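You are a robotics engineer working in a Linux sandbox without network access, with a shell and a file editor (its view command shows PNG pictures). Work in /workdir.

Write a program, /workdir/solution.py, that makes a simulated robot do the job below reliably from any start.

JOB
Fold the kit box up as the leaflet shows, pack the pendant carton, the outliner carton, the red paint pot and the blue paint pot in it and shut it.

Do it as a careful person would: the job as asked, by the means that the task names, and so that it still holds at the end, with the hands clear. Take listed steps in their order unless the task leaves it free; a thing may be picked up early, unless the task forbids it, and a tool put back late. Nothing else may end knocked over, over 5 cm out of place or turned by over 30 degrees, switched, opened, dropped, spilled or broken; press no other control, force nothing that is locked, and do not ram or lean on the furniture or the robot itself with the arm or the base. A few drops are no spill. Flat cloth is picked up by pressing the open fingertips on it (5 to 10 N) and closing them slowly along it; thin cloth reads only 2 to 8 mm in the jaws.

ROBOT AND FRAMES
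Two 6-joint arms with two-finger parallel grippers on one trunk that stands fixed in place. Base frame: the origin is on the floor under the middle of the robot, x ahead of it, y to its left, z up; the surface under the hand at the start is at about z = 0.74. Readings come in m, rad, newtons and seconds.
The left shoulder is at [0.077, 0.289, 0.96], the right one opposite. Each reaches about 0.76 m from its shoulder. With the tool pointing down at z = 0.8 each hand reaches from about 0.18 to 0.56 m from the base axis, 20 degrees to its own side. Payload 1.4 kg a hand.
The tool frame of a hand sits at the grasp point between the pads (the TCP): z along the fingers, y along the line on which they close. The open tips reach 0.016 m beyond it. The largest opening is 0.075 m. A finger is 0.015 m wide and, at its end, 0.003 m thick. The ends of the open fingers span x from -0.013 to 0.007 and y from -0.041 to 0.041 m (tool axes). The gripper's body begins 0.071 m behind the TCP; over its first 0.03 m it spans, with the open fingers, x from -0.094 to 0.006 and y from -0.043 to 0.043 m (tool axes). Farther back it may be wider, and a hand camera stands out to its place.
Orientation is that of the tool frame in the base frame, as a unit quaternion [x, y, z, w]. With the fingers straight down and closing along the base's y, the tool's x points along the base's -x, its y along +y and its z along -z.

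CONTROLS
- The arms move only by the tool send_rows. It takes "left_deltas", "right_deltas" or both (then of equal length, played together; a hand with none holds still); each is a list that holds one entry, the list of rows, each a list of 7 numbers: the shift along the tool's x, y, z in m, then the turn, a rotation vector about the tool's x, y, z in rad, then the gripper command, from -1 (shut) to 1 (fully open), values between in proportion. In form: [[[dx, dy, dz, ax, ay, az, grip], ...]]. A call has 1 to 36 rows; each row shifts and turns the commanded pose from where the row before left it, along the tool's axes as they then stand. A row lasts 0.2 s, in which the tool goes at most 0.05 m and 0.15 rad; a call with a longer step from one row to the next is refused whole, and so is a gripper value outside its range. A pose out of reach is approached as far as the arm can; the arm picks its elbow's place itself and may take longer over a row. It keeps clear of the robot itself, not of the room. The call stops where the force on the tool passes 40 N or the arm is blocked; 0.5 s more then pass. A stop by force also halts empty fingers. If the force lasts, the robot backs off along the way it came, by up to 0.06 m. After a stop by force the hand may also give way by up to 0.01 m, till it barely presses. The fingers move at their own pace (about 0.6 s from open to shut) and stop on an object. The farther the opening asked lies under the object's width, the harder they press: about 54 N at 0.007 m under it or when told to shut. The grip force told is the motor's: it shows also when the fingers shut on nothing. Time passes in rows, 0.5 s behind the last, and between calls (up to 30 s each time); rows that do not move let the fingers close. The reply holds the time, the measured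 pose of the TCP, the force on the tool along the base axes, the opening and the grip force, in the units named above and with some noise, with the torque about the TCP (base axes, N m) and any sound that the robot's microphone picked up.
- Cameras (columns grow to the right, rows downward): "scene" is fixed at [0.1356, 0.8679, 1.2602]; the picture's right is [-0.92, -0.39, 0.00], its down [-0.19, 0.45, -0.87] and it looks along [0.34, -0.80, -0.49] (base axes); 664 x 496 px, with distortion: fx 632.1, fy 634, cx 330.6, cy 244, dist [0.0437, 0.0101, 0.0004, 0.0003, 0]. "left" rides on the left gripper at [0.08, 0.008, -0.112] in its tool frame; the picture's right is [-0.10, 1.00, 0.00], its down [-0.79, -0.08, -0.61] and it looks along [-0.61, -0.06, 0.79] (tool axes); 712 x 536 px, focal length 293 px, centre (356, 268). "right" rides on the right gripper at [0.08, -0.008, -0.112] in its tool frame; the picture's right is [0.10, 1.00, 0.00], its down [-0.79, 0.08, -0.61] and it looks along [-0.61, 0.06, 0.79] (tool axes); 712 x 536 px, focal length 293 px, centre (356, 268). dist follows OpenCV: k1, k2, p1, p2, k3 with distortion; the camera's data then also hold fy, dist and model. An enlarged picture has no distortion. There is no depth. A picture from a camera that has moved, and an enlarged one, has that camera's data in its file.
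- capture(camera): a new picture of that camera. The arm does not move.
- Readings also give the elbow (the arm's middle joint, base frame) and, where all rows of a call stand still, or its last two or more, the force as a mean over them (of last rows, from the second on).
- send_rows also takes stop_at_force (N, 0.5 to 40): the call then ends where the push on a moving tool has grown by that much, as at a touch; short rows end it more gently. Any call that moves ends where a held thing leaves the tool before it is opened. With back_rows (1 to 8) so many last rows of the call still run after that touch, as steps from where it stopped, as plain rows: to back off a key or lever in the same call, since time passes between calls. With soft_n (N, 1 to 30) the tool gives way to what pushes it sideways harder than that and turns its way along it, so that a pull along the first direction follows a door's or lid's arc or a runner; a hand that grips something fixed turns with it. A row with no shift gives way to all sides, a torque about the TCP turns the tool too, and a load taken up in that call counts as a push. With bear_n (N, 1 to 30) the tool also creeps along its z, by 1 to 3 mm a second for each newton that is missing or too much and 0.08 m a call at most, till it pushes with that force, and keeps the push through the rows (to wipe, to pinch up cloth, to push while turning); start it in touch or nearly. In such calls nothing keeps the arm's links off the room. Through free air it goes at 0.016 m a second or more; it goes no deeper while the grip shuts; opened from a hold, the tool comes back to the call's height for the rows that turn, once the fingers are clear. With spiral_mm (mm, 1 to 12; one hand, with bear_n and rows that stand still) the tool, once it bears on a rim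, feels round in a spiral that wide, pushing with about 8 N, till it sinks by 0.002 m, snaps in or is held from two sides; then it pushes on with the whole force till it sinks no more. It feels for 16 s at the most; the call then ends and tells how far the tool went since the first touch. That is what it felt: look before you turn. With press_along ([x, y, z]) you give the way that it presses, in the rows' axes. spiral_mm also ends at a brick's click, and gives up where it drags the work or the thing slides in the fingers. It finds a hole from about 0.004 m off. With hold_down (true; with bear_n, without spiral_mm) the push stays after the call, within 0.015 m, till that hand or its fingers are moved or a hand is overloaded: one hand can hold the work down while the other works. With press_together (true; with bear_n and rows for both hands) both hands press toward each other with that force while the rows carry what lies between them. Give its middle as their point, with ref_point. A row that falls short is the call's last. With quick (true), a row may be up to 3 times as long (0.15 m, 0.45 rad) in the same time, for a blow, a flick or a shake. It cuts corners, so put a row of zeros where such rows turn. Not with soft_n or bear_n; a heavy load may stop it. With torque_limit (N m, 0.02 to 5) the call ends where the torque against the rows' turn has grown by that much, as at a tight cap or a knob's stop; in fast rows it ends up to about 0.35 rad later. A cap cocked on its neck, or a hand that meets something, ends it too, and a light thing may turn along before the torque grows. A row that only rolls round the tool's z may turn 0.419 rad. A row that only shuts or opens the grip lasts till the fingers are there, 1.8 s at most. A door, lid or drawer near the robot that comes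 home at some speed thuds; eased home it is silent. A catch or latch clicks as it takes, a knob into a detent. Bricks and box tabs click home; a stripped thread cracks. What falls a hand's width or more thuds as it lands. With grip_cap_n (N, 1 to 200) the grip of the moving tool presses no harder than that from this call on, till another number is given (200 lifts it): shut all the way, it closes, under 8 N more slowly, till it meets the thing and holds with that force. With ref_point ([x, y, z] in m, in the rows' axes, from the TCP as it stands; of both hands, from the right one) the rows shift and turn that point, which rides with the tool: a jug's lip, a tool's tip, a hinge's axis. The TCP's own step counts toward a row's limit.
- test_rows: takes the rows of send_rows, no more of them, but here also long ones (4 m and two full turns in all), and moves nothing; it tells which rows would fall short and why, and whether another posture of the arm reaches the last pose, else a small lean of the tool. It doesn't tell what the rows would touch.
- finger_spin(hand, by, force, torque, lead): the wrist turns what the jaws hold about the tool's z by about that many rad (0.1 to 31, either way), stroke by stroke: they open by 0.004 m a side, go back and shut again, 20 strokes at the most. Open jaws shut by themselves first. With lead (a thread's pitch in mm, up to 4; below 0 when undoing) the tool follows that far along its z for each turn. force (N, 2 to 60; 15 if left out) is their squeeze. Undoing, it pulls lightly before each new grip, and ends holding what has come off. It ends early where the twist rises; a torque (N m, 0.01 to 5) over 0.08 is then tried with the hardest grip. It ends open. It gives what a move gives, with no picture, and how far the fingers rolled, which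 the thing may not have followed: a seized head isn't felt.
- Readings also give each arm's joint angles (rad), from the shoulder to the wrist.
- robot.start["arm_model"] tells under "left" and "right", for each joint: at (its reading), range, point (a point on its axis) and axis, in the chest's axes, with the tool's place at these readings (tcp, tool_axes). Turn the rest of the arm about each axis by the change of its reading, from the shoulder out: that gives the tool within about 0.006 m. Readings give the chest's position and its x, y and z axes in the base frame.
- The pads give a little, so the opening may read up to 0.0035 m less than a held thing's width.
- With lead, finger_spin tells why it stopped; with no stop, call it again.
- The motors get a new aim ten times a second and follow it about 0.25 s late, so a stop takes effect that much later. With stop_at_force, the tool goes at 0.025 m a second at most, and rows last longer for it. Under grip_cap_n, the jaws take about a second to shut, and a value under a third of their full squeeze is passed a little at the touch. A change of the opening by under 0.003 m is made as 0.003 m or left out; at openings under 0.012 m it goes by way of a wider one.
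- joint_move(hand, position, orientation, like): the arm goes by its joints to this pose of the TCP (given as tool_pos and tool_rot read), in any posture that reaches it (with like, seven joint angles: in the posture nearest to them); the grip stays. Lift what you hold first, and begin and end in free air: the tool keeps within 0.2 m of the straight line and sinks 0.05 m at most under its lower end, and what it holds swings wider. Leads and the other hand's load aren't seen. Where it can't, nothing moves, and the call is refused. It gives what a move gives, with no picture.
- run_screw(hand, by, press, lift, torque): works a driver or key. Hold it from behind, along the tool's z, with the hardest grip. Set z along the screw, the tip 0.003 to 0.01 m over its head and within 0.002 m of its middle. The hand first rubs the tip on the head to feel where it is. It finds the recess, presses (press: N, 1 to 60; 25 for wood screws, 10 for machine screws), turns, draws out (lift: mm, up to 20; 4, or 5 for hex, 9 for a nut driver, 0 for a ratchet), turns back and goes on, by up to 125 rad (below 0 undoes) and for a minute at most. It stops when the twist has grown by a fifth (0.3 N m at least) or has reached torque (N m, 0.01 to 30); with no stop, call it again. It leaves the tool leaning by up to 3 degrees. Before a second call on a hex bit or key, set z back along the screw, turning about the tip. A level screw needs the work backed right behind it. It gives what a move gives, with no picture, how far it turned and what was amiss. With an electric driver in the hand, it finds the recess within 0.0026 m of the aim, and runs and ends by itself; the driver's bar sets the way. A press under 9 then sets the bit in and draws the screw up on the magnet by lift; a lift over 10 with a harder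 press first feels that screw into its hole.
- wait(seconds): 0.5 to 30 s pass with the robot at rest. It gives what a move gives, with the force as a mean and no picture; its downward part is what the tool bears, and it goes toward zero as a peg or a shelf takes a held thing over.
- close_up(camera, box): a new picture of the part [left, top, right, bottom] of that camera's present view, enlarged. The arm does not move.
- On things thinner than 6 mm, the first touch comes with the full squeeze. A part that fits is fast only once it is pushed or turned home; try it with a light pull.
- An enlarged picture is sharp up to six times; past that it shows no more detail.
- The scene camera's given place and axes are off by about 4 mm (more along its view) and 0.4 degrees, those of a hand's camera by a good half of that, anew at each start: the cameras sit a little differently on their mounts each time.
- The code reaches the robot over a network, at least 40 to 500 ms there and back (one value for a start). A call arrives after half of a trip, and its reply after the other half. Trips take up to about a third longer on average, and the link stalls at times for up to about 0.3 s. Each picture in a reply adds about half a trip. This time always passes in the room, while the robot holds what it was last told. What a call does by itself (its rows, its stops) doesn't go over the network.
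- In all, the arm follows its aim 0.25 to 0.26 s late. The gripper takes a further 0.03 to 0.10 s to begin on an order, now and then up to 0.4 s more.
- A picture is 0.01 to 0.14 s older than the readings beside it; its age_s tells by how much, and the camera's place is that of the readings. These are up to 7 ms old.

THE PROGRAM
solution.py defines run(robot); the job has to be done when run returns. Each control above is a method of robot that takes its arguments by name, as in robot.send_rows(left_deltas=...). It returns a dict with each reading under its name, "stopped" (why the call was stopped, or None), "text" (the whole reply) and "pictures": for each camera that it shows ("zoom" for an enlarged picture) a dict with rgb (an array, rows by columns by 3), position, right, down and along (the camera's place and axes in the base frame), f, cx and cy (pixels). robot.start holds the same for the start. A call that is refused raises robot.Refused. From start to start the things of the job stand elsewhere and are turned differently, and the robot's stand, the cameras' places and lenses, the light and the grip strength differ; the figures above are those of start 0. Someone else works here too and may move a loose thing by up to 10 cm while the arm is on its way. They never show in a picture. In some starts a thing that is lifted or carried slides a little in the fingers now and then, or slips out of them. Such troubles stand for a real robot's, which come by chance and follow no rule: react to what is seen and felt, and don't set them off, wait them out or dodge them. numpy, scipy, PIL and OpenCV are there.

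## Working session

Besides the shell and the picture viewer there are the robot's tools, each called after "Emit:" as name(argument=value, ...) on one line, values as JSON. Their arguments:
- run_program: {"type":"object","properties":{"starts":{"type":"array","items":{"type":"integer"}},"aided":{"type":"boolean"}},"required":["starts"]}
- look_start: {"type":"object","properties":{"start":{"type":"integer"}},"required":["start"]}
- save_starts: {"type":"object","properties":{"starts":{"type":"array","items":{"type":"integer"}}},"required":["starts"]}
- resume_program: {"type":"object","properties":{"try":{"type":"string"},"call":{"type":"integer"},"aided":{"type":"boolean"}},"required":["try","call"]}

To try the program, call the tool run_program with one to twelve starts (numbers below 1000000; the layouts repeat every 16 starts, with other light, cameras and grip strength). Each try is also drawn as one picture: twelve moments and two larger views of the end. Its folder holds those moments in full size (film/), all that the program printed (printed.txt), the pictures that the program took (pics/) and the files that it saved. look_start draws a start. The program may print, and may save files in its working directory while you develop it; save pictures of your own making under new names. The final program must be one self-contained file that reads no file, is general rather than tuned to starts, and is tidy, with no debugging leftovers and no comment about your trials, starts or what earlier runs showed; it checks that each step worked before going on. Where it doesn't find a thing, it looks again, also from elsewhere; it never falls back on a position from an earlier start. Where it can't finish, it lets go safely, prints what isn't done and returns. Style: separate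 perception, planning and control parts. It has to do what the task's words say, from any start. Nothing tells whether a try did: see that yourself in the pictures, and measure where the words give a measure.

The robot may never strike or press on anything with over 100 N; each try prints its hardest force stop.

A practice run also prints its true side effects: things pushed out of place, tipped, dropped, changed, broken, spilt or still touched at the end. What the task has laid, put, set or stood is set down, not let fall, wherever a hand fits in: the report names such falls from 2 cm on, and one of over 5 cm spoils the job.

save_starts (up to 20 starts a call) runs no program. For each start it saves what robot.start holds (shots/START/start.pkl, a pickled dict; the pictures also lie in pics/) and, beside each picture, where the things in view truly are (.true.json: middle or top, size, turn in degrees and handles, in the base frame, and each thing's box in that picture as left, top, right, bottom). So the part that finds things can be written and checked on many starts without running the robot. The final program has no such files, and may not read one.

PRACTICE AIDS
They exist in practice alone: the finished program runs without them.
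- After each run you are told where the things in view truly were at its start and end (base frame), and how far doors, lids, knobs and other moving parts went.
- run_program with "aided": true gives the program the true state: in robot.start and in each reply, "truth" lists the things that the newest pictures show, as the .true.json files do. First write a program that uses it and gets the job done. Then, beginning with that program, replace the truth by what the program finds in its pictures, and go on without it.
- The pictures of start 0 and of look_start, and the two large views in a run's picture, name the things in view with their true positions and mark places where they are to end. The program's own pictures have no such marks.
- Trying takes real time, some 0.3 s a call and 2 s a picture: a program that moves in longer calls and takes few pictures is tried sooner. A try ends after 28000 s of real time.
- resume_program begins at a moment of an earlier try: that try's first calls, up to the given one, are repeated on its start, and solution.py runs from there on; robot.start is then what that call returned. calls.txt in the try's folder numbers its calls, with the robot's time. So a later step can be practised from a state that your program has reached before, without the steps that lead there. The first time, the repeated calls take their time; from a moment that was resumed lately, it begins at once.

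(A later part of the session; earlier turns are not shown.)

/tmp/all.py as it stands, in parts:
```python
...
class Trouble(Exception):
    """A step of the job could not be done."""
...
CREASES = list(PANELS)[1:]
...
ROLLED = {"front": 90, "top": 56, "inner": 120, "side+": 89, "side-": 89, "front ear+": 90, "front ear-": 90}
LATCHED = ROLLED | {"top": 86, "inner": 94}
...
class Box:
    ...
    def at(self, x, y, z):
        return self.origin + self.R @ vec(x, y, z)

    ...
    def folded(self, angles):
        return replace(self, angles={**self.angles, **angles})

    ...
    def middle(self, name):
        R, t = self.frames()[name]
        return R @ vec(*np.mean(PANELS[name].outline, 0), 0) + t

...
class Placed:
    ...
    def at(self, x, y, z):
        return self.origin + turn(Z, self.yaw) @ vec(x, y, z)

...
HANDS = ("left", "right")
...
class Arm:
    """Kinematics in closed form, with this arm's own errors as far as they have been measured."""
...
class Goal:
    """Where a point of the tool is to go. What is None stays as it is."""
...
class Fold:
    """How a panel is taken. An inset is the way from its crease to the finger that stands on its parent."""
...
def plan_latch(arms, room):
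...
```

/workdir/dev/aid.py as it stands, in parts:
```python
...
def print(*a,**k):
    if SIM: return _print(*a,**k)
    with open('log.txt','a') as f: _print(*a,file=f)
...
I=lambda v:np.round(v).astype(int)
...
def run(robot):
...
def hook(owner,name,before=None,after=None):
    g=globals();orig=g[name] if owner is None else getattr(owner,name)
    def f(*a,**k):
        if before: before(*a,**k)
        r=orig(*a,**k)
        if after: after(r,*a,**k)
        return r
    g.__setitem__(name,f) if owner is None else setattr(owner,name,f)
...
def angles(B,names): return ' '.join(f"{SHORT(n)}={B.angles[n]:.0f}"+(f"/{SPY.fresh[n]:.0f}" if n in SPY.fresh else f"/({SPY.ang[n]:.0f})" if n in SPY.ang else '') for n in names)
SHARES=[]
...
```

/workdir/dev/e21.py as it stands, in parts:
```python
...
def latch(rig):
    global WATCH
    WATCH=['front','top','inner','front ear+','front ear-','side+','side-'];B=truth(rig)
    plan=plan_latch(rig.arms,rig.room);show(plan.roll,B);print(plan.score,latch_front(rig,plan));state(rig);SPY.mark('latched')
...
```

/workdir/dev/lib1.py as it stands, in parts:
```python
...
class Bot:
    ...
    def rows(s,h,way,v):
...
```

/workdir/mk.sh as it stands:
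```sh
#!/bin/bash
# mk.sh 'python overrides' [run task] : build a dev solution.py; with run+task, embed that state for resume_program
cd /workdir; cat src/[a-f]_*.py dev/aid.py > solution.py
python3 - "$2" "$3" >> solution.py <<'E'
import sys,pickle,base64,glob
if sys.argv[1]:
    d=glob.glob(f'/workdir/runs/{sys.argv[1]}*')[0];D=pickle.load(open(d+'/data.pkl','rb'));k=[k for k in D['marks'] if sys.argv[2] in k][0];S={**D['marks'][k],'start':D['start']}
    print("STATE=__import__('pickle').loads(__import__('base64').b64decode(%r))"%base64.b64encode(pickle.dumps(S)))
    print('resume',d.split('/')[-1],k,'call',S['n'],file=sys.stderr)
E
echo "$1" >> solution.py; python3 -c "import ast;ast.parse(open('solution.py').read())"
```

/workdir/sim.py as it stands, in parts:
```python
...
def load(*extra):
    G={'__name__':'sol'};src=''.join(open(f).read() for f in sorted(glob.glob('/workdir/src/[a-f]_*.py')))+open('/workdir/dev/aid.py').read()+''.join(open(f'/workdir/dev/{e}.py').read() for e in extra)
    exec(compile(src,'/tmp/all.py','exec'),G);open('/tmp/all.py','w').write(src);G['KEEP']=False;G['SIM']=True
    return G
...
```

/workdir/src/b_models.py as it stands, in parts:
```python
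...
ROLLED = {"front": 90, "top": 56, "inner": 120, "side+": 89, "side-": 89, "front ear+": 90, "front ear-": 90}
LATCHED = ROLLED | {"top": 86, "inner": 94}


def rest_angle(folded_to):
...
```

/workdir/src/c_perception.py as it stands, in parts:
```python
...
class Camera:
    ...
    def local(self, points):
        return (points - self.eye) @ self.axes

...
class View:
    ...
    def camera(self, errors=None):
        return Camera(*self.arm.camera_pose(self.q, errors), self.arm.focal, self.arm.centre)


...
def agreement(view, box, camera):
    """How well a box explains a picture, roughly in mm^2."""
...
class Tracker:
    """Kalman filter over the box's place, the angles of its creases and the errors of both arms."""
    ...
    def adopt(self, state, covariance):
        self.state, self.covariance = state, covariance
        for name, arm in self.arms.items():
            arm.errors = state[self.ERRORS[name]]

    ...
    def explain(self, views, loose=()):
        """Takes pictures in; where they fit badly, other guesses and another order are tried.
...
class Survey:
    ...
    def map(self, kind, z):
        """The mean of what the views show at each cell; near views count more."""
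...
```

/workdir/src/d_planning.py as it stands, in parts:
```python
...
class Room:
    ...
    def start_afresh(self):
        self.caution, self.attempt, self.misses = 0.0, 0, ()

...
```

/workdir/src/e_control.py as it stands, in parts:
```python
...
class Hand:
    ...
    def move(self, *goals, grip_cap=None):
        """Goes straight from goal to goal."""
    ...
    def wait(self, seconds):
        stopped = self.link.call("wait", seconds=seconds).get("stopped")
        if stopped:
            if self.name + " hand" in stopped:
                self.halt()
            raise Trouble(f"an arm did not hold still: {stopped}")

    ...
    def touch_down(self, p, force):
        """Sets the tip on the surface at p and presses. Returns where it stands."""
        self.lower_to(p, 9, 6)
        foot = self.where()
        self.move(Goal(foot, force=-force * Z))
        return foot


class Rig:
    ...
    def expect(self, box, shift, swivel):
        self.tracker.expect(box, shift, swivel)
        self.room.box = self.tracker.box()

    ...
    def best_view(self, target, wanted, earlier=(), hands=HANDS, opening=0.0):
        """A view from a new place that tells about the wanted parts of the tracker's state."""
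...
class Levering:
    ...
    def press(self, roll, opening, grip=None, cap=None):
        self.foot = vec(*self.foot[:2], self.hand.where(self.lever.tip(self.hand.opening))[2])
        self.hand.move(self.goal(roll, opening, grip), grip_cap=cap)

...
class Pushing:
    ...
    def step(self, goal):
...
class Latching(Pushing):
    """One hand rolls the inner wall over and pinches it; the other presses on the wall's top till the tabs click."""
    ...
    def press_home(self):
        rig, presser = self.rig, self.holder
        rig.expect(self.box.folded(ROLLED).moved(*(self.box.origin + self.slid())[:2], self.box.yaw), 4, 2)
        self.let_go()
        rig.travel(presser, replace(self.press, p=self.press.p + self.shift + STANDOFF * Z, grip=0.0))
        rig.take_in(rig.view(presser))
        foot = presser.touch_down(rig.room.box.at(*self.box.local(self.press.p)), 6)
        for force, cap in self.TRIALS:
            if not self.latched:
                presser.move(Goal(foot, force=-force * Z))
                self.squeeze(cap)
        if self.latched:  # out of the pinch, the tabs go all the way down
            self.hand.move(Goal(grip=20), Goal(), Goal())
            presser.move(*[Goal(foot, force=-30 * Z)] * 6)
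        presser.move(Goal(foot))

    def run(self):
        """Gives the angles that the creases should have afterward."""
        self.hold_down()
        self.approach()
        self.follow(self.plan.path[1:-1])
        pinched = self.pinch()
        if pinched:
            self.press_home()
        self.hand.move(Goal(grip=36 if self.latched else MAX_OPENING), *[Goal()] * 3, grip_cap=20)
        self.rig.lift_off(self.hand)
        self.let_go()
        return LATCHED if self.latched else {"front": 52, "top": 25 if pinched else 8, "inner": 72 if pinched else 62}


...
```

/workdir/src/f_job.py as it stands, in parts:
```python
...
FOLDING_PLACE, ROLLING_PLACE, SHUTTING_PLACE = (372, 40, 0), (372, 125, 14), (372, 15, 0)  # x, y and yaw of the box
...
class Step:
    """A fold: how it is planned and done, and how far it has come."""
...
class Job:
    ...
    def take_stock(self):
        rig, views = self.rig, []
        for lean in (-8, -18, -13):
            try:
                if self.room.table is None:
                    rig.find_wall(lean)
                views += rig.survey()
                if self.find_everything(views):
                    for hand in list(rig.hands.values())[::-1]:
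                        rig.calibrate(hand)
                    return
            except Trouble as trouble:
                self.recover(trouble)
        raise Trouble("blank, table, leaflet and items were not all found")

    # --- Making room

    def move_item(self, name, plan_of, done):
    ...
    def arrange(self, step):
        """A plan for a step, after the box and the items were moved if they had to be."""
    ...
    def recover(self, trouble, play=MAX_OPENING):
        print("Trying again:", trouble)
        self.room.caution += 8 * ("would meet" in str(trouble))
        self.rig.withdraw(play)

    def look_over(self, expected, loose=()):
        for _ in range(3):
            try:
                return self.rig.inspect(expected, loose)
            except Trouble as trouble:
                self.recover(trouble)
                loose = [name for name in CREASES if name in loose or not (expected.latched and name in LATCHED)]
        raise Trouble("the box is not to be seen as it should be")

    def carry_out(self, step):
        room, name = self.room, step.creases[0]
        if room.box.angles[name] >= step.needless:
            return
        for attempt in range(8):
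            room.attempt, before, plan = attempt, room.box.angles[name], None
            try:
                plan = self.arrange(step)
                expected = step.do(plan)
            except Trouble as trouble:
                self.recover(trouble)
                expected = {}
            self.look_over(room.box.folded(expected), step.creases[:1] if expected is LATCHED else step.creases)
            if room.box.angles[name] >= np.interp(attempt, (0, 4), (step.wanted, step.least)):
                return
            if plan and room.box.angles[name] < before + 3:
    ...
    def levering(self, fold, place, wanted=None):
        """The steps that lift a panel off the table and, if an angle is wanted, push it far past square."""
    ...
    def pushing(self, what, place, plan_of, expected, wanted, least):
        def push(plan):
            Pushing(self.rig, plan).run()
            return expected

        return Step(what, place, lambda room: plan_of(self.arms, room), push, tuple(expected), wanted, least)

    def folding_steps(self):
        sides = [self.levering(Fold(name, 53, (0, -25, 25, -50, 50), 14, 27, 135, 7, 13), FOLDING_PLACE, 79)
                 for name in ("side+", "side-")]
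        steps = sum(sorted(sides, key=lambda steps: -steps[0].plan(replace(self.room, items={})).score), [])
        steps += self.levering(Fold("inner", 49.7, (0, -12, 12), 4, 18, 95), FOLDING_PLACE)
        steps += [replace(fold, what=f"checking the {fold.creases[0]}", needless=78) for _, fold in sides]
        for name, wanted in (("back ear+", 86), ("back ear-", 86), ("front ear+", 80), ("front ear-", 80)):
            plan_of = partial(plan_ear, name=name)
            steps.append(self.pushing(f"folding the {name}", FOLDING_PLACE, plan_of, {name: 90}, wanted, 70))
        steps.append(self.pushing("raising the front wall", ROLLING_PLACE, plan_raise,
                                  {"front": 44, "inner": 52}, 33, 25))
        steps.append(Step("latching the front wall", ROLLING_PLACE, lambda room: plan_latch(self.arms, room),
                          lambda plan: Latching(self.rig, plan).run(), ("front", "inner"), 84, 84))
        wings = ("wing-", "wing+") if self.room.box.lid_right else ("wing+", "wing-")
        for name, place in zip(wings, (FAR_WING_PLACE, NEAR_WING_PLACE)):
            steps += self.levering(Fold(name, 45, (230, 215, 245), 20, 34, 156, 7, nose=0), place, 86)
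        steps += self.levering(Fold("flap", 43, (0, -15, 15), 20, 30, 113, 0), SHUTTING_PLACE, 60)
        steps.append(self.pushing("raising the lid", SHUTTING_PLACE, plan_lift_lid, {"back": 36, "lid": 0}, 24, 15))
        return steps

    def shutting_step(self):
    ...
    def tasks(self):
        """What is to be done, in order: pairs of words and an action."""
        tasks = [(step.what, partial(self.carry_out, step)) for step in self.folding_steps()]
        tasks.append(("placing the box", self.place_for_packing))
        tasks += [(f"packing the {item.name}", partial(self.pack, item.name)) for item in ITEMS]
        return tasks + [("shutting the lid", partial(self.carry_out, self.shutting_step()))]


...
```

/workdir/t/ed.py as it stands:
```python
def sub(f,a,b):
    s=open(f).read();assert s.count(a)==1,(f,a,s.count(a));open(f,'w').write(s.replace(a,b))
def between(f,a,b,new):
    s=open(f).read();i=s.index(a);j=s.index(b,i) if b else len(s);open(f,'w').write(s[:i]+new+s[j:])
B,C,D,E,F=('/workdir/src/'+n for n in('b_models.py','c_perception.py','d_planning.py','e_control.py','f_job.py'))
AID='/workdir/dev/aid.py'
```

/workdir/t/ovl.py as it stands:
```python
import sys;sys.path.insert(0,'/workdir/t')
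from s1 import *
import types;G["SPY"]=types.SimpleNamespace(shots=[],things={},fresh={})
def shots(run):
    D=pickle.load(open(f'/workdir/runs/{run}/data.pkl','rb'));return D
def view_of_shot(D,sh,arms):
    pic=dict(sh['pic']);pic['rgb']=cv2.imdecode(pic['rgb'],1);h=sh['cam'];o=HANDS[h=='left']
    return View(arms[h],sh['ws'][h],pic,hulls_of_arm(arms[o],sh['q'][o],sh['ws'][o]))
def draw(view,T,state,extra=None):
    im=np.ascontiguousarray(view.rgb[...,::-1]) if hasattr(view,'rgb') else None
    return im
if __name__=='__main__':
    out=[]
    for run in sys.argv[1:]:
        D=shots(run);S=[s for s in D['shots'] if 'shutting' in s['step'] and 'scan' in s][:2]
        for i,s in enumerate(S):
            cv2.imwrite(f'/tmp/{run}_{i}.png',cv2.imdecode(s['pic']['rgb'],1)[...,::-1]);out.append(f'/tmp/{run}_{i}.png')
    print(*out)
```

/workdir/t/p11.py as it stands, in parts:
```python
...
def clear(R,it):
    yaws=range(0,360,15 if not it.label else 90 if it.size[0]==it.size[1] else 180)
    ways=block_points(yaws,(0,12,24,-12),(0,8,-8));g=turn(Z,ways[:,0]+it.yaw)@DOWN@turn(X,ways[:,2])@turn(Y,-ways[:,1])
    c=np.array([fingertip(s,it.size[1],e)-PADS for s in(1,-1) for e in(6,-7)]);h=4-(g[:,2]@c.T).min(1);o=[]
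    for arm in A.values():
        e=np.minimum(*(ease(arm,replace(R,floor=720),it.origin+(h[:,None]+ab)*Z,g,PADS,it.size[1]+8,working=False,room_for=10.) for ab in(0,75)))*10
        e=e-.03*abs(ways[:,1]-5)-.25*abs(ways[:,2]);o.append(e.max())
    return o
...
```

```bash
cd /workdir && cat runs/080_start69/log.txt
```

```text
== latching the front wall (call 573, t 0, real 0)
  slide left 1.00 [80 45 32] by [-14 102]
  box [370 123] 14 [3 1]  | 90[2] 96 89 93 95
  push right 0.94 (10 -17,-23) (10 -17,-23) hold [  0 108] (60 -0,-0)
    touch left aim [  0. 108.   3.] got [  1.2 108.6   3.5]
    press (80 10,-5)
    lag left [ -2.   5. -28.  20.  -1.   0.]
    touch left aim [ 56.  -74.5  59.5] got [ 55.  -74.   59.5]
SOUND 620 click, click
    after [ 53.5 -70.9  59.6] z [ -9.   8. -56.] F [-1  1  2] front=89.5 top=84.0 inner=95.2 s+=89.0 s-=89.0 fe+=89.6 fe-=89.6
    touch left aim [ 53.5 -70.9  59.6] got [ 51.8 -70.3  57.8]
    press 0 [ 51.7 -68.4  56.6] z [ -8.   7. -56.] F [ -2   2 -26] front=90.5 top=89.2 inner=91.2 s+=89.2 s-=89.2 fe+=90.0 fe-=90.0
       rest [ 51.1 -68.5  59.3] z [ -9.   7. -56.] F [-5  5  1] front=89.5 top=88.1 inner=91.1 s+=89.2 s-=89.2 fe+=89.6 fe-=89.6
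    touch left aim [ 53.5 -66.9  59.6] got [ 55.1 -69.2  57.3]
    press 4 [ 55.6 -67.4  56. ] z [ -8.   7. -56.] F [ -2   2 -25] front=90.5 top=89.7 inner=90.8 s+=89.2 s-=89.2 fe+=90.0 fe-=90.0
       rest [ 52.7 -66.7  59.7] z [ -9.   8. -56.] F [-1  1  1] front=89.5 top=88.5 inner=90.8 s+=89.2 s-=89.2 fe+=89.6 fe-=89.6
    touch left aim [ 53.5 -62.9  59.6] got [ 53.2 -62.8  53.5]
    press 8 [ 43.4 -31.7  11.5] z [ -9.  15. -55.] F [  4  -1 -11] front=89.5 top=88.4 inner=90.8 s+=89.0 s-=89.2 fe+=89.6 fe-=89.6
       rest [ 53.3 -56.8  44.8] z [ -8.   9. -56.] F [-1  2  2] front=89.5 top=88.4 inner=90.8 s+=89.0 s-=89.2 fe+=89.6 fe-=89.6
  box [375 125] 15 [4 2] front=88/90 | 92[1] 95[2] 95 91 90 49 82 94 98
== lifting the wing+ (call 663, t 1602, real 114)
end call 665 t 1612
```

```bash
cd /workdir/t && cat > e78.py <<'E'
from ed import *
sub(B,'''LATCHED = ROLLED | {"top": 86, "inner": 94}
''','''LATCHED = ROLLED | {"top": 86, "inner": 94}
SPRUNG = {"front": 52, "top": 25, "inner": 72}  # after it was rolled and let go
''')
sub(E,'''        foot = presser.touch_down(rig.room.box.at(*self.box.local(self.press.p)), 6)
''','''        ridge = rig.room.box.at(*self.box.local(self.press.p))
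        foot = presser.touch_down(ridge, 6)
''')
sub(E,'''        if self.latched:  # out of the pinch, the tabs go all the way down
            self.hand.move(Goal(grip=20), Goal(), Goal())
            presser.move(*[Goal(foot, force=-30 * Z)] * 6)
        presser.move(Goal(foot))
''','''        if self.latched:  # out of the pinch, each push takes the tabs farther down
            self.hand.move(Goal(grip=20), Goal(), Goal())
            for _ in range(2):
                presser.move(*[Goal(foot, force=-30 * Z)] * 6, Goal(foot), Goal(foot + 6 * Z))
                foot = presser.touch_down(ridge + 2 * self.box.R[:, 1], 6)
            presser.move(*[Goal(foot, force=-30 * Z)] * 6)
        presser.move(Goal(foot))
''')
sub(E,'''        return LATCHED if self.latched else {"front": 52, "top": 25 if pinched else 8, "inner": 72 if pinched else 62}
''','''        return LATCHED if self.latched else SPRUNG if pinched else SPRUNG | {"top": 8, "inner": 62}
''')
sub(E,'''        raise Trouble("the box is not to be seen as it should be")


class Levering:''','''        raise Trouble("the box is not to be seen as it should be")

    def sprung_open(self):
        """Whether the front wall is seen to have come out of its latch."""
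        box, views, fits = self.room.box, [], []
        for _ in range(2):
            views.append(self.best_view(box.middle("front"), self.tracker.angles(["front"]), views))
        before = self.tracker.state, self.tracker.covariance
        for guess, loose in ((box, ()), (box.folded(SPRUNG), ("front", "inner"))):
            self.tracker.expect(guess, 4, 3)
            fits.append((sum(self.tracker.explain(views, loose)), self.tracker.box()))
            self.tracker.adopt(*before)
        (latched_share, _), (sprung_share, sprung) = fits
        return sprung_share > latched_share + 0.05 and sprung.angles["front"] < 75


class Levering:''')
sub(F,'''    def folding_steps(self):
''','''    def latching_step(self):
        return Step("latching the front wall", ROLLING_PLACE, lambda room: plan_latch(self.arms, room),
                    lambda plan: Latching(self.rig, plan).run(), ("front", "inner"), 84, 84)

    def check_latch(self):
        """Tabs that were not quite home may have slipped out while the blank was handled."""
        if self.rig.sprung_open():
            print("Trying again: the front wall has sprung open")
            self.look_over(self.room.box.folded(SPRUNG), ("front", "inner"))
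            self.carry_out(self.latching_step())

    def folding_steps(self):
''')
sub(F,'''        steps.append(Step("latching the front wall", ROLLING_PLACE, lambda room: plan_latch(self.arms, room),
                          lambda plan: Latching(self.rig, plan).run(), ("front", "inner"), 84, 84))
''','''        steps.append(self.latching_step())
''')
sub(F,'''        steps += self.levering(Fold("flap", 43, (0, -15, 15), 20, 30, 113, 0), SHUTTING_PLACE, 60)
        steps.append(self.pushing("raising the lid", SHUTTING_PLACE, plan_lift_lid, {"back": 36, "lid": 0}, 24, 15))
        return steps
''','''        return steps + self.levering(Fold("flap", 43, (0, -15, 15), 20, 30, 113, 0), SHUTTING_PLACE, 60)

    def raising_step(self):
        return self.pushing("raising the lid", SHUTTING_PLACE, plan_lift_lid, {"back": 36, "lid": 0}, 24, 15)
''')
sub(F,'''        tasks.append(("placing the box", self.place_for_packing))
''','''        tasks += [("checking the latch", self.check_latch),
                  ("raising the lid", partial(self.carry_out, self.raising_step())),
                  ("placing the box", self.place_for_packing)]
''')
E
python3 e78.py && cat >> ../dev/aid.py <<'E'
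# ---- latch that springs unnoticed
FAKE=False
hook(Rig,'sprung_open',None,lambda r,rig:(print('  sprung',r,*SHARES[-14:],'true',SPY.ang.get('front'),SPY.ang.get('top')),SHARES.clear()))
hook(Tracker,'explain',None,lambda r,T,*a,**k:print('    fit',np.round(np.array(r)*100),angles(T.box(),('front','top','inner'))) if 'checking the latch' in NOW[0] and len(r)==2 else 0)
_carry=Job.carry_out
def _faking(job,step):
    if not(FAKE and NOW[0]=='latching the front wall'): return _carry(job,step)
    keep=Latching.press_home;Latching.press_home=lambda la:la.hand.wait(20)
    Latching(job.rig,job.arrange(step)).run();Latching.press_home=keep
    job.look_over(job.room.box.folded(SPRUNG),('front','inner'));job.rig.expect(job.room.box.folded(LATCHED),2,1)
Job.carry_out=_faking
E
cd .. && ./mk.sh 'UNTIL="raising the lid";FAKE=True' 078_start69 "latching"
```

```text
resume 078_start69 latching the front wall call 573
```

Emit:
resume_program(try="078_start69", call=573, aided=true)

```text
start 69: the program ran to its end; ended at 2496 s after 433 calls; force stops 0; side effects: none; picture: runs/081_start69/film.png
truly, at the start (base frame, m): kit box middle [0.489, 0.15, 0.741], turned 12.0 degrees; pendant carton middle [0.624, -0.257, 0.75], turned 83.0 degrees; kit box inside top [0.489, 0.151, 0.743], turned 12.0 degrees; outliner carton middle [0.482, -0.213, 0.75], turned 164.0 degrees; red paint pot middle [0.315, -0.049, 0.752], turned -123.0 degrees; blue paint pot middle [0.298, -0.151, 0.752], turned -107.0 degrees; kit box left side middle [0.388, 0.129, 0.741], turned to -0.0 degrees (shut 90.0, open 0.0); kit box left front ear middle [0.41, 0.023, 0.741], turned to -0.0 degrees (shut 90.0, open 0.0); kit box left back ear middle [0.367, 0.234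, 0.741], turned to 0.0 degrees (shut 90.0, open 0.0); kit box front wall middle [0.511, 0.043, 0.741], turned to -0.0 degrees (shut 90.0, open 0.0); kit box wall top middle [0.517, 0.014, 0.741], turned to -0.0 degrees (shut 90.0, open 0.0); kit box inner wall middle [0.523, -0.015, 0.741], turned to -0.0 degrees (shut 90.0, open 0.0); kit box back wall middle [0.467, 0.256, 0.741], turned to -0.0 degrees (shut 90.0, open 0.0); kit box left lid wing middle [0.356, 0.341, 0.741], turned to 0.0 degrees (shut 90.0, open 0.0); kit box right side middle [0.59, 0.17, 0.741], turned to -0.0 degrees (shut 90.0, open 0.0); kit box right front ear middle [0.612, 0.065, 0.741], turned to -0.0 degrees (shut 90.0, open 0.0)
truly, at the end (base frame, m): kit box middle [0.386, 0.011, 0.742], turned -4.0 degrees; pendant carton middle [0.624, -0.257, 0.75], turned 83.0 degrees; kit box inside top [0.387, 0.012, 0.743], turned -4.0 degrees; outliner carton middle [0.482, -0.213, 0.75], turned 164.0 degrees; red paint pot middle [0.372, -0.299, 0.752], turned -123.0 degrees; blue paint pot middle [0.289, -0.263, 0.752], turned -106.0 degrees; kit box left lid wing middle [0.316, 0.231, 0.757], turned to 50.2 degrees (shut 90.0, open 0.0); kit box lid flap middle [0.408, 0.319, 0.742], turned to 0.4 degrees (shut 90.0, open 0.0); kit box lid middle [0.401, 0.221, 0.741], turned to 0.0 degrees (shut 90.0, open 0.0); kit box right lid wing middle [0.472, 0.22, 0.762], turned to 93.8 degrees (shut 90.0, open 0.0); kit box wall top middle [0.379, -0.105, 0.786], turned to 33.0 degrees (shut 90.0, open 0.0); kit box left back ear middle [0.34, 0.089, 0.772], turned to 96.7 degrees (shut 90.0, open 0.0); kit box inner wall middle [0.38, -0.081, 0.8], turned to 71.9 degrees (shut 90.0, open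 0.0); kit box back wall middle [0.394, 0.119, 0.742], turned to -0.1 degrees (shut 90.0, open 0.0); kit box front wall middle [0.38, -0.088, 0.762], turned to 50.5 degrees (shut 90.0, open 0.0); kit box left front ear middle [0.329, -0.065, 0.772], turned to 88.1 degrees (shut 90.0, open 0.0)
truly, parts that move: kit box left side turns from 90 (shut) to 0 (open) degrees: -0 at the start, -0 to 87.9 on the way, 80.7 at the end; kit box left front ear turns from 90 (shut) to 0 (open) degrees: -0 at the start, -0 to 96.4 on the way, 88.1 at the end; kit box left back ear turns from 90 (shut) to 0 (open) degrees: 0 at the start, 0 to 97.1 on the way, 96.7 at the end; kit box front wall turns from 90 (shut) to 0 (open) degrees: -0 at the start, -0 to 91.3 on the way, 50.5 at the end; kit box wall top turns from 90 (shut) to 0 (open) degrees: -0 at the start, -0 to 59.2 on the way, 33 at the end; kit box inner wall turns from 90 (shut) to 0 (open) degrees: -0 at the start, -0 to 123.1 on the way, 71.9 at the end; kit box back wall turns from 90 (shut) to 0 (open) degrees: -0 at the start, -0.5 to 0.6 on the way, -0.1 at the end; kit box left lid wing turns from 90 (shut) to 0 (open) degrees: 0 at the start, -0.2 to 88 on the way, 50.2 at the end
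```

```bash
cd /workdir && cut -c1-220 runs/081_start69/log.txt | grep -v "^    [0-9(]"
```

```text
== latching the front wall (call 573, t 0, real 0)
  slide left 1.00 [80 45 32] by [-14 102]
  box [370 125] 14 [2 2]  | 92[2] 94 91
  push right 0.94 (10 -17,-23) (10 -17,-23) hold [  0 108] (60 -0,-0)
    touch left aim [ -0. 108.   3.] got [  0.1 109.6   3.6]
  box [371 124] 14 [3 1] front=51/52 inner=77/72 fe-=93/88 | 94[1] 94[2] 95 98
== lifting the wing+ (call 620, t 1549, real 78)
  slide left 1.00 [77 45 32] by [  14 -116]
Trying again: the box is not to be seen as it should be
  box [392   3] 21 [1 3] inner=94/72 back=-4/-0 lid=5/0 flap=-0/(0) s+=89/83 be+=91/89 w+=1/(0) s-=88/81 be-=100/97 w-=-1/0 | 18 45 78 87 75 33 17 40 77 88 77 40 17 33
  lever left [ 45 215] -1 0 36 1.15
Trying again: the box is not to be seen as it should be
  box [386   0] 22 [-1  3] inner=94/72 back=-5/-0 lid=5/0 flap=1/0 s+=88/82 be+=92/89 w+=68/67 s-=88/81 be-=104/97 w-=-1/0 | 45 48 72 79 61 48 44 28 63 82 74 28 44 48
== folding the wing+ (call 757, t 1897, real 276)
  lever left [ 38 215] -1 0 36 1.20
  box [387  -1] 23 [0 2] back=-5/-0 lid=5/0 s+=88/82 w+=94/94 s-=88/81 be-=104/97 | 55 69 70 55 87 69 49 79 91 49 64 80 46 62
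== lifting the wing- (call 783, t 1967, real 316)
  slide left 1.00 [78 45 32] by [ 26 -14]
Trying again: the box is not to be seen as it should be
  box [387  13] -4 [-1  2] inner=94/72 back=-3/0 lid=4/-0 flap=-0/(0) be+=90/89 w+=96/94 s-=87/81 be-=99/97 w-=35/(0) | 78 50 46 22 56 78 22 46 79 57 80 85 60 79
  lever left [-40 230] 1 0 36 1.20
  box [389  13] -4 [3 2] inner=94/72 be+=94/89 s-=87/81 w-=1/0 | 76[1] 90 63 57 54 63 63 57 58 82 78 55
  lever left [-45 245] -1 0 36 1.14
Trying again: the box is not to be seen as it should be
    lag left [ -2.  15. -33.  19.   2.  -5.]
Trying again: the box is not to be seen as it should be
Trying again: the box is not to be seen as it should be
TROUBLE the box is not to be seen as it should be
end call 1006 t 2496
```

```bash
cd /workdir/t && grep -n "misses" ../src/d_planning.py && cat > e79.py <<'E'
from ed import *
sub(B,'''SPRUNG = {"front": 52, "top": 25, "inner": 72}  # after it was rolled and let go
''','''SPRUNG = {"front": 52, "top": 28, "inner": 72, "side+": 83, "side-": 83}  # after it was rolled and let go
''')
between(E,'''    def sprung_open(self):''','''class Levering:''','''    def latched_or_sprung(self, box, loose=()):
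        """A box that was latched, with its front wall as it is seen now."""
        guesses, views, shares = (box.folded(LATCHED), box.folded(SPRUNG)), [], []
        for _ in range(2):
            views.append(self.best_view(box.middle("front"), self.tracker.angles(["front"]), views))
        before = self.tracker.state, self.tracker.covariance
        for guess in guesses:
            self.tracker.expect(guess, 10, 5)
            shares.append(np.mean(self.tracker.explain(views, [name for name in loose if name not in SPRUNG])))
            self.tracker.adopt(*before)
        return guesses[int(shares[1] > max(shares[0] + 0.05, Tracker.SURE))]


''')
sub(F,'''                self.recover(trouble)
                loose = [name for name in CREASES if name in loose or not (expected.latched and name in LATCHED)]
''','''                self.recover(trouble)
                if expected.latched and expected.angles["back"] < 10:
                    expected = self.rig.latched_or_sprung(expected, loose)
                loose = [name for name in CREASES if name in loose or not (expected.latched and name in LATCHED)]
''')
between(F,'''    def latching_step(self):''','''    def folding_steps(self):''','''    def latching_step(self):
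        return Step("latching the front wall", ROLLING_PLACE, lambda room: plan_latch(self.arms, room),
                    lambda plan: Latching(self.rig, plan).run(), ("front", "inner"), 84, 84)

    def carry_out_latched(self, step):
        """Tabs that were not quite home may slip out while the blank is handled; then they are put back first."""
        seen = self.rig.latched_or_sprung(self.room.box)
        if not (seen.latched and self.room.box.latched):
            self.look_over(seen, ("front",) if seen.latched else ("front", "inner"))
            self.carry_out(replace(self.latching_step(), needless=84))
            self.room.start_afresh()
        self.carry_out(step)

''')
sub(F,'def folding_steps(self):','def body_steps(self):')
sub(F,'''        steps.append(self.latching_step())
        wings = ("wing-", "wing+") if self.room.box.lid_right else ("wing+", "wing-")
''','''        return steps + [self.latching_step()]

    def lid_steps(self):
        steps, wings = [], ("wing-", "wing+") if self.room.box.lid_right else ("wing+", "wing-")
''')
sub(F,'''        return steps + self.levering(Fold("flap", 43, (0, -15, 15), 20, 30, 113, 0), SHUTTING_PLACE, 60)

    def raising_step(self):
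        return self.pushing("raising the lid", SHUTTING_PLACE, plan_lift_lid, {"back": 36, "lid": 0}, 24, 15)
''','''        steps += self.levering(Fold("flap", 43, (0, -15, 15), 20, 30, 113, 0), SHUTTING_PLACE, 60)
        return steps + [self.pushing("raising the lid", SHUTTING_PLACE, plan_lift_lid, {"back": 36, "lid": 0}, 24, 15)]
''')
sub(F,'''self.folding_steps()]
        tasks += [("checking the latch", self.check_latch),
                  ("raising the lid", partial(self.carry_out, self.raising_step())),
                  ("placing the box", self.place_for_packing)]
''','''self.body_steps()]
        tasks += [(step.what, partial(self.carry_out_latched, step)) for step in self.lid_steps()]
        tasks.append(("placing the box", self.place_for_packing))
''')
between(AID,"hook(Rig,'sprung_open'","_carry=",'''LS=[]
hook(Rig,'latched_or_sprung',lambda *a:LS.append(0),lambda r,*a:(print('  latch',r.latched,*LS[1:],'true',SPY.ang.get('front'),SPY.ang.get('top')),LS.clear(),SHARES.clear()))
hook(Tracker,'explain',None,lambda r,T,*a,**k:LS.append(I(np.array(r)*100)) if LS else 0)
''')
E
python3 e79.py && cd .. && ./mk.sh 'UNTIL="lifting the flap";FAKE=True' 078_start69 "latching"
```

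```text
27:    misses: tuple = ()  # its plans that had no effect
30:        self.caution, self.attempt, self.misses = 0.0, 0, ()
193:    def cost(self, flat, misses):
196:                    for miss in misses if (miss.hand, miss.side) == (self.hand, self.side))
224:        costs = np.array([lever.cost(angle < 8, room.misses) for lever in levers]) + room.whims(len(levers))resume 078_start69 latching the front wall call 573
```

Emit:
resume_program(try="078_start69", call=573, aided=true)

```text
start 69: the program ran to its end; ended at 2158 s after 281 calls; force stops 0; side effects: none; picture: runs/082_start69/film.png
truly, at the start (base frame, m): kit box middle [0.489, 0.15, 0.741], turned 12.0 degrees; pendant carton middle [0.624, -0.257, 0.75], turned 83.0 degrees; kit box inside top [0.489, 0.151, 0.743], turned 12.0 degrees; outliner carton middle [0.482, -0.213, 0.75], turned 164.0 degrees; red paint pot middle [0.315, -0.049, 0.752], turned -123.0 degrees; blue paint pot middle [0.298, -0.151, 0.752], turned -107.0 degrees; kit box left side middle [0.388, 0.129, 0.741], turned to -0.0 degrees (shut 90.0, open 0.0); kit box left front ear middle [0.41, 0.023, 0.741], turned to -0.0 degrees (shut 90.0, open 0.0); kit box left back ear middle [0.367, 0.234, 0.741], turned to 0.0 degrees (shut 90.0, open 0.0); kit box front wall middle [0.511, 0.043, 0.741], turned to -0.0 degrees (shut 90.0, open 0.0); kit box wall top middle [0.517, 0.014, 0.741], turned to -0.0 degrees (shut 90.0, open 0.0); kit box inner wall middle [0.523, -0.015, 0.741], turned to -0.0 degrees (shut 90.0, open 0.0); kit box back wall middle [0.467, 0.256, 0.741], turned to -0.0 degrees (shut 90.0, open 0.0); kit box left lid wing middle [0.356, 0.341, 0.741], turned to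 0.0 degrees (shut 90.0, open 0.0); kit box right side middle [0.59, 0.17, 0.741], turned to -0.0 degrees (shut 90.0, open 0.0); kit box right front ear middle [0.612, 0.065, 0.741], turned to -0.0 degrees (shut 90.0, open 0.0)
truly, at the end (base frame, m): kit box middle [0.382, 0.016, 0.742], turned -5.0 degrees; pendant carton middle [0.624, -0.257, 0.75], turned 83.0 degrees; kit box inside top [0.383, 0.017, 0.743], turned -5.0 degrees; outliner carton middle [0.482, -0.213, 0.75], turned 164.0 degrees; red paint pot middle [0.372, -0.299, 0.752], turned -123.0 degrees; blue paint pot middle [0.289, -0.263, 0.752], turned -106.0 degrees; kit box left lid wing middle [0.331, 0.235, 0.762], turned to 97.7 degrees (shut 90.0, open 0.0); kit box lid flap middle [0.407, 0.324, 0.742], turned to 0.3 degrees (shut 90.0, open 0.0); kit box lid middle [0.399, 0.226, 0.741], turned to 0.1 degrees (shut 90.0, open 0.0); kit box right lid wing middle [0.469, 0.224, 0.762], turned to 95.8 degrees (shut 90.0, open 0.0); kit box left back ear middle [0.341, 0.094, 0.769], turned to 96.7 degrees (shut 90.0, open 0.0); kit box back wall middle [0.391, 0.123, 0.742], turned to -0.1 degrees (shut 90.0, open 0.0); kit box wall top middle [0.376, -0.063, 0.795], turned to 83.6 degrees (shut 90.0, open 0.0); kit box left front ear middle [0.329, -0.059, 0.769], turned to 89.6 degrees (shut 90.0, open 0.0); kit box front wall middle [0.376, -0.066, 0.768], turned to 89.5 degrees (shut 90.0, open 0.0); kit box right back ear middle [0.436, 0.09, 0.769], turned to 88.5 degrees (shut 90.0, open 0.0)
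truly, parts that move: kit box left side turns from 90 (shut) to 0 (open) degrees: -0 at the start, -0 to 92.1 on the way, 88.9 at the end; kit box left front ear turns from 90 (shut) to 0 (open) degrees: -0 at the start, -0 to 128.7 on the way, 89.6 at the end; kit box left back ear turns from 90 (shut) to 0 (open) degrees: 0 at the start, 0 to 97.1 on the way, 96.7 at the end; kit box front wall turns from 90 (shut) to 0 (open) degrees: -0 at the start, -0 to 91.5 on the way, 89.5 at the end; kit box wall top turns from 90 (shut) to 0 (open) degrees: -0 at the start, -7.6 to 85.2 on the way, 83.6 at the end; kit box inner wall turns from 90 (shut) to 0 (open) degrees: -0 at the start, -0 to 132 on the way, 95.6 at the end; kit box back wall turns from 90 (shut) to 0 (open) degrees: -0 at the start, -1.4 to 0.1 on the way, -0.1 at the end; kit box left lid wing turns from 90 (shut) to 0 (open) degrees: 0 at the start, 0 to 162.7 on the way, 97.7 at the end
```

```bash
cd /workdir && cut -c1-200 runs/082_start69/log.txt | grep -v "^    [0-9(]"
```

```text
== latching the front wall (call 573, t 0, real 1)
  slide left 1.00 [80 45 32] by [-14 102]
  box [370 125] 14 [3 2]  | 88[2] 93 91
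  push right 0.94 (10 -17,-23) (10 -17,-23) hold [  0 108] (60 -0,-0)
    touch left aim [ -0. 108.   3.] got [  0.5 107.8   3.2]
  box [370 124] 14 [3 1] front=50/52 inner=73/72 fe-=93/88 | 94[1] 95[2] 96 97
== lifting the wing+ (call 617, t 1548, real 79)
  latch False [67 75] [97 98] true 51.6 32.7
  box [370 124] 14 [3 1] front=50/52 inner=73/72 | 96 97
  push right 0.94 (10 -17,-23) (11 -18,-19) hold [  0 108] (60 -0,-0)
    press (80 10,-5)
SOUND 667 click, click
  box [373 130] 15 [3 1] front=88/90 | 93[1] 93[2] 97 91 95
  slide left 1.00 [77 45 32] by [  14 -123]
  box [395   3] 22 [3 3]  | 95[1] 89 92 94 91
  lever left [ 45 215] -1 0 36 1.19
    -0/0 i20: 75/0/17 -0.3 -0.7 -0.6 -0.6 0.2 0.9 r-1.9 b61/10 61/7/21 56/8/22
  box [396   3] 22 [3 2] be+=94/89 w+=43/(43) be-=102/97 | 92[1] 91 93 87 95 82 70 92 87 94 88
== folding the wing+ (call 745, t 1858, real 265)
  latch True [91 95] [86 88] true 89.5 84.0
  lever left [ 38 230] -1 10 42 1.23
  box [397   3] 21 [3 2] w+=97/96 be-=102/97 | 97[1] 98 82 85 75 82 98 74 85
== lifting the wing- (call 771, t 1924, real 304)
  latch True [89 96] [79 83] true 89.5 83.9
  slide left 1.00 [77 45 32] by [ 15 -15]
  box [387  17] -4 [4 2]  | 97[1] 94 97
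  lever left [-45 230] 1 0 36 1.20
  box [386  15] -4 [3 0] w-=54/53 | 95[1] 96 98 99 98
== folding the wing- (call 825, t 2080, real 392)
  latch True [88 91] [91 96] true 89.5 83.7
  lever left [-38 230] 1 0 36 1.20
  box [385  16] -4 [3 0] w-=98/98 | 95[2] 97 99
== lifting the flap (call 853, t 2150, real 433)
end call 854 t 2158
```

```bash
cd /workdir && sed -n 68,120p src/c_perception.py; sed -n 232,248p src/c_perception.py; cat t/sh.py; ls runs/082_start69/pics | grep png | tail -32 | tr '\n' ' '
```

```text
class View:
    """A picture of a hand's camera, and what its colours tell."""

    def __init__(self, arm, opening, picture, obstacles=()):
        R = camera_axes(picture) @ arm.lens_turn.T
        self.arm, self.opening, self.q = arm, opening, arm.joints(np.array(picture["position"]) * 1e3 - R @ arm.lens, R)
        p, R = arm.true_pose(self.q)
        own = [p + hull @ R.T for hull in hand_hulls(opening)]
        beam = block_points(np.linspace(-100, BEAM_FRONT - 8, 4), np.linspace(-430, 430, 12), (775, BEAM_TOP))
        self.free = free_pixels(self.camera(), [*own, beam, *obstacles])
        body = picture["rgb"][-110:-10, 290:420].mean((0, 1))  # the hand's body has no colour
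        self.rgb = cv2.GaussianBlur(np.float32(picture["rgb"] * (body.mean() / body)), (0, 0), 0.7)
        self.light = np.log(self.rgb.min(-1) + 8)
        self.light -= np.median(self.light[self.free > 0])

    @cached_property
    def shows(self):
        """For some kinds of surface, an image that is 1 where they show and -1 elsewhere."""
        red, green, blue = np.moveaxis(self.rgb, -1, 0)
        brown = brownness(cv2.GaussianBlur(self.rgb, (0, 0), 1.5))
        bluish = (brown < -0.015) & (self.free > 0)
        over_table = np.log((self.rgb + 8) / np.median(self.rgb[bluish if bluish.any() else self.free > 0] + 8, 0))
        kinds = {"card": (brown - 0.15) / 0.07,
                 "table": np.maximum(-0.015 - brown, brown - 0.15) / 0.035,
                 "white": np.minimum((0.15 - brown) / 0.07, (over_table.mean(-1) - 0.25) / 0.15),
                 "black": np.minimum((0.15 - brown) / 0.07, (-over_table.max(-1) - 0.42) / 0.15),
                 "red": ((red - np.maximum(green, blue)) / (red + 10) - 0.38) / 0.1,
                 "blue": ((blue - red) / (blue + 10) - 0.46) / 0.12,
                 "green": ((green - np.maximum(red, blue)) / (green + 30) - 0.18) / 0.2}
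        return {kind: np.clip(image, -1, 1) * self.free for kind, image in kinds.items()} | {"light": self.light}

    @cached_property
    def flutes(self):
        red = self.rgb[..., 0]
        filled = cv2.morphologyEx(red, cv2.MORPH_CLOSE, np.ones((13, 13), np.uint8))
        return cv2.GaussianBlur(np.maximum((filled - red) / (filled + 10) - 0.12, 0), (0, 0), 1.2) * self.free

    @cached_property
    def near_flutes(self):
        return cv2.dilate(cv2.GaussianBlur(self.flutes, (0, 0), 1.5), np.ones((5, 5), np.uint8))

    @cached_property
    def coarse_card(self):
        return cv2.resize(self.shows["card"], None, fx=1 / COARSE, fy=1 / COARSE, interpolation=cv2.INTER_AREA)

    def camera(self, errors=None):
        return Camera(*self.arm.camera_pose(self.q, errors), self.arm.focal, self.arm.centre)


# --- The box's edges as a camera sees them ---------------------------------------------



def in_sight(free, marks):
    seen = look_up(free, marks[2][:, None] + vec(-1, 1)[:, None] * marks[3][:, None]).min(1) > 0.99
    return [each[seen] for each in marks]


def agreement(view, box, camera):
    """How well a box explains a picture, roughly in mm^2."""
    outline = Outline(box, camera)
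    pixel = COARSE * np.linalg.norm(camera.eye - box.origin) / camera.focal
    marks = in_sight(view.free, outline.flutes())
    dark = look_up(view.near_flutes, marks[2][None])[0]
    area = (outline.mask(COARSE) * view.coarse_card).sum() * pixel ** 2
    return area + 30 * np.clip((dark - 0.04) / 0.04, -1, 1).sum()


import sys,pickle,cv2,numpy as np,glob
D=pickle.load(open(glob.glob(f'/workdir/runs/{sys.argv[1]}*')[0]+'/data.pkl','rb'));out=[]
for k in map(int,sys.argv[3:]):
    im=cv2.imdecode(D['shots'][k]['pic']['rgb'],1)[:400,:,::-1].copy();cv2.putText(im,str(k),(4,20),0,.7,(0,255,255),2);out.append(im)
c=int(sys.argv[2])
while len(out)%c: out.append(out[0]*0)
cv2.imwrite('/tmp/m.png',np.vstack([np.hstack(out[i:i+c]) for i in range(0,len(out),c)]))
694_right.png 712_left.png 748_right.png 751_left.png 753_left.png 759_right.png 762_left.png 764_left.png 786_left.png 802_left.png 804_left.png 807_right.png 810_right.png 812_right.png 815_left.png 832_left.png 834_left.png 836_right.png 838_right.png 841_left.png 848_left.png 850_left.png 852_left.png 872_left.png 886_left.png 888_left.png 890_left.png 892_left.png 895_right.png 898_left.png 916_left.png 918_left.png 
```

```bash
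cd /workdir && python3 - <<'E'
import pickle
D=pickle.load(open('/workdir/runs/082_start69/data.pkl','rb'))
print([(i,s['n'],s['step'][:12]) for i,s in enumerate(D['shots'])])
E
```

```text
[(0, 576, 'latching the'), (1, 583, 'latching the'), (2, 585, 'latching the'), (3, 587, 'latching the'), (4, 592, 'latching the'), (5, 615, 'latching the'), (6, 617, 'latching the'), (7, 620, 'lifting the '), (8, 623, 'lifting the '), (9, 625, 'lifting the '), (10, 627, 'lifting the '), (11, 629, 'lifting the '), (12, 634, 'lifting the '), (13, 652, 'lifting the '), (14, 687, 'lifting the '), (15, 690, 'lifting the '), (16, 692, 'lifting the '), (17, 698, 'lifting the '), (18, 701, 'lifting the '), (19, 703, 'lifting the '), (20, 724, 'lifting the '), (21, 740, 'lifting the '), (22, 742, 'lifting the '), (23, 745, 'lifting the '), (24, 747, 'folding the '), (25, 749, 'folding the '), (26, 752, 'folding the '), (27, 769, 'folding the '), (28, 771, 'folding the '), (29, 773, 'lifting the '), (30, 775, 'lifting the '), (31, 778, 'lifting the '), (32, 784, 'lifting the '), (33, 786, 'lifting the '), (34, 788, 'lifting the '), (35, 808, 'lifting the '), (36, 821, 'lifting the '), (37, 823, 'lifting the '), (38, 825, 'lifting the '), (39, 827, 'folding the '), (40, 830, 'folding the '), (41, 833, 'folding the '), (42, 851, 'folding the '), (43, 853, 'folding the ')]
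```

```bash
cd /workdir && python3 t/sh.py 082 2 7 8 39 40
```

```text
(no output)
```

View /tmp/m.png

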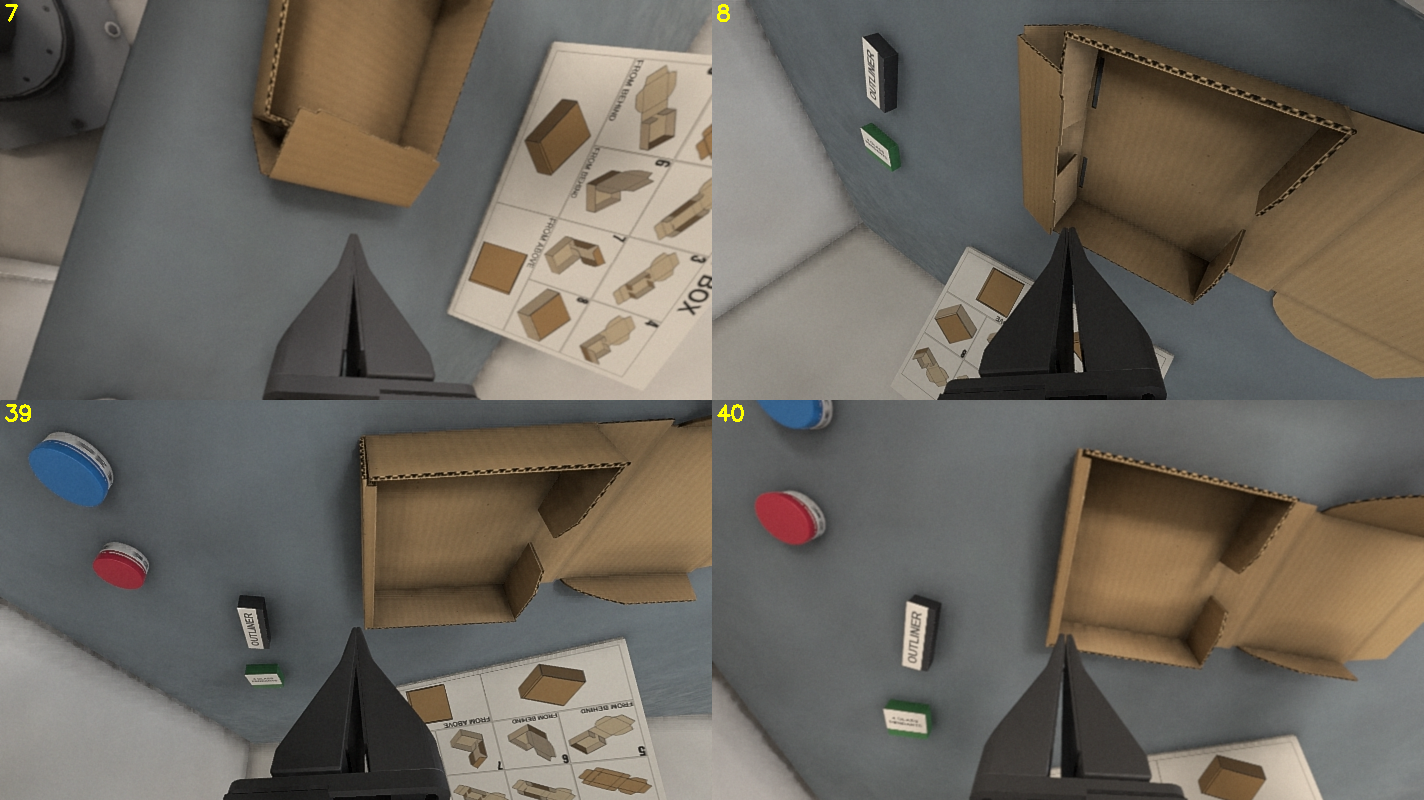

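```bash
cd /workdir && ls t/*.py | grep -v "/e[0-9]" | tr '\n' ' '; grep -l "'scan'" t/*.py | head -3; cat t/$(cd t; grep -l "'scan'" *.py | head -1) | head -30
```

```text
t/a1.py t/a2.py t/a3.py t/b1.py t/b2.py t/b3.py t/c1.py t/c2.py t/c3.py t/c4.py t/cf.py t/cf2.py t/ed.py t/fb.py t/fb2.py t/fl.py t/fl2.py t/fr.py t/i1.py t/inbox.py t/it.py t/l1.py t/ov2.py t/ovl.py t/p1.py t/p10.py t/p11.py t/p12.py t/p2.py t/p3.py t/p4.py t/p5.py t/p6.py t/p7.py t/p8.py t/p9.py t/pp.py t/q80.py t/r1.py t/red.py t/rp.py t/s1.py t/s2.py t/s3.py t/s4.py t/s5.py t/sh.py t/sv.py t/t1.py t/t2.py t/t3.py t/t4.py t/t5.py t/t6.py t/t7.py t/t8.py t/t9.py t/tb.py t/tb2.py t/tb3.py t/tb4.py t/tb5.py t/v1.py t/v2.py t/v3.py t/w1.py t/w2.py t/wl.py t/wl2.py t/wl3.py t/wl4.py t/cf.py
t/cf2.py
t/fl.py
import sys;sys.path.insert(0,'/workdir/t')
from ovl import *
def one(run):
    D=shots(run);arms={h:Arm(h,D['start']) for h in HANDS};T=Tracker(arms);rows=[]
    for i,s in enumerate(D['shots']):
        for sc in s.get('scan',[])[:1]:
            T.adopt(*sc['before']);V=[view_of_shot(D,x,arms) for x in D['shots'][i-sc['n']+1:i+1]];fresh={}
            for x in D['shots'][i-sc['n']+1:i+1]: fresh|=x['fresh']
            G['DEBUG']=[0];sh=T.explain(V,sc['loose']);B=T.box();n=sc['loose'][0]
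            rows.append((run[-7:],s['step'][:22],sh,G['DEBUG'][1:],B.angles[n],fresh.get(n,np.nan)))
    return rows
if __name__=='__main__':
    rows=sum(Pool(2).map(one,[os.path.basename(d) for d in sorted(glob.glob('/workdir/runs/%s*'%sys.argv[1]))]),[])
    print(len(rows))
    for r,st,sh,al,a,t in rows:
        if len(al)>1: print(r,st,'%.0f/%.0f'%(a,t),*['| %s %d %d'%(' '.join('%.0f'%(100*x) for x in s),w-al[0][1],g[0]) for s,w,g in al])
```

```bash
cd /workdir && cat > t/q81.py <<'E'
import sys;sys.path.insert(0,'/workdir/t')
from ovl import *
def one(run):
    D=shots(run);arms={h:Arm(h,D['start']) for h in HANDS};T=Tracker(arms);rows=[];S=D['shots']
    if run.startswith('082'): pairs=[(i,S[i-1]['see'][0]['before'],()) for i in (8,25,30,40)]
    else: pairs=[(i,s['scan'][0]['before'],s['scan'][0]['loose']) for i,s in enumerate(S) if s.get('scan') and s['scan'][0]['n']==2 and ('wing' in s['step'] or 'flap' in s['step'] or 'latch' in s['step'])]
    for i,before,loose in pairs:
        V=[view_of_shot(D,x,arms) for x in S[i-1:i+1]];T.adopt(*before);box=T.box();out=[]
        for g in (LATCHED,SPRUNG):
            T.adopt(*before);T.expect(box.folded(g),10,5);sh=T.explain(V,[n for n in loose if n not in SPRUNG])
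            out.append('%.0f f%.0f a%d'%(100*np.mean(sh),T.box().angles['front'],sum(agreement(v,T.box(),v.camera()) for v in V)))
        rows.append((run[-7:],i,S[i]['step'][:18],round(S[i]['ang'].get('front',-1)),*out))
    return rows
if __name__=='__main__':
    for r in sum(Pool(2).map(one,[os.path.basename(d) for a in sys.argv[1:] for d in sorted(glob.glob('/workdir/runs/%s*'%a))]),[]): print(*r,sep=' | ')
E
time python3 t/q81.py 082 081 064_start28 064_start40 064_start33 | grep -v seen
```

```text
multiprocessing.pool.RemoteTraceback: 
"""
Traceback (most recent call last):
  File "/workdir/t/q81.py", line 5, in one
    if run.startswith('082'): pairs=[(i,S[i-1]['see'][0]['before'],()) for i in (8,25,30,40)]
                                        ~~~~~~^^^^^^^
KeyError: 'see'
"""

The above exception was the direct cause of the following exception:

Traceback (most recent call last):
  File "/workdir/t/q81.py", line 15, in <module>
    for r in sum(Pool(2).map(one,[os.path.basename(d) for a in sys.argv[1:] for d in sorted(glob.glob('/workdir/runs/%s*'%a))]),[]): print(*r,sep=' | ')
                 ~~~~~~~~~~~^^^^^^^^^^^^^^^^^^^^^^^^^^^^^^^^^^^^^^^^^^^^^^^^^^^^^^^^^^^^^^^^^^^^^^^^^^^^^^^^^^^^^^^^^^^^^^^^^^^
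KeyError: 'see'

real	1m47.929s
user	3m30.983s
sys	0m0.536s
```

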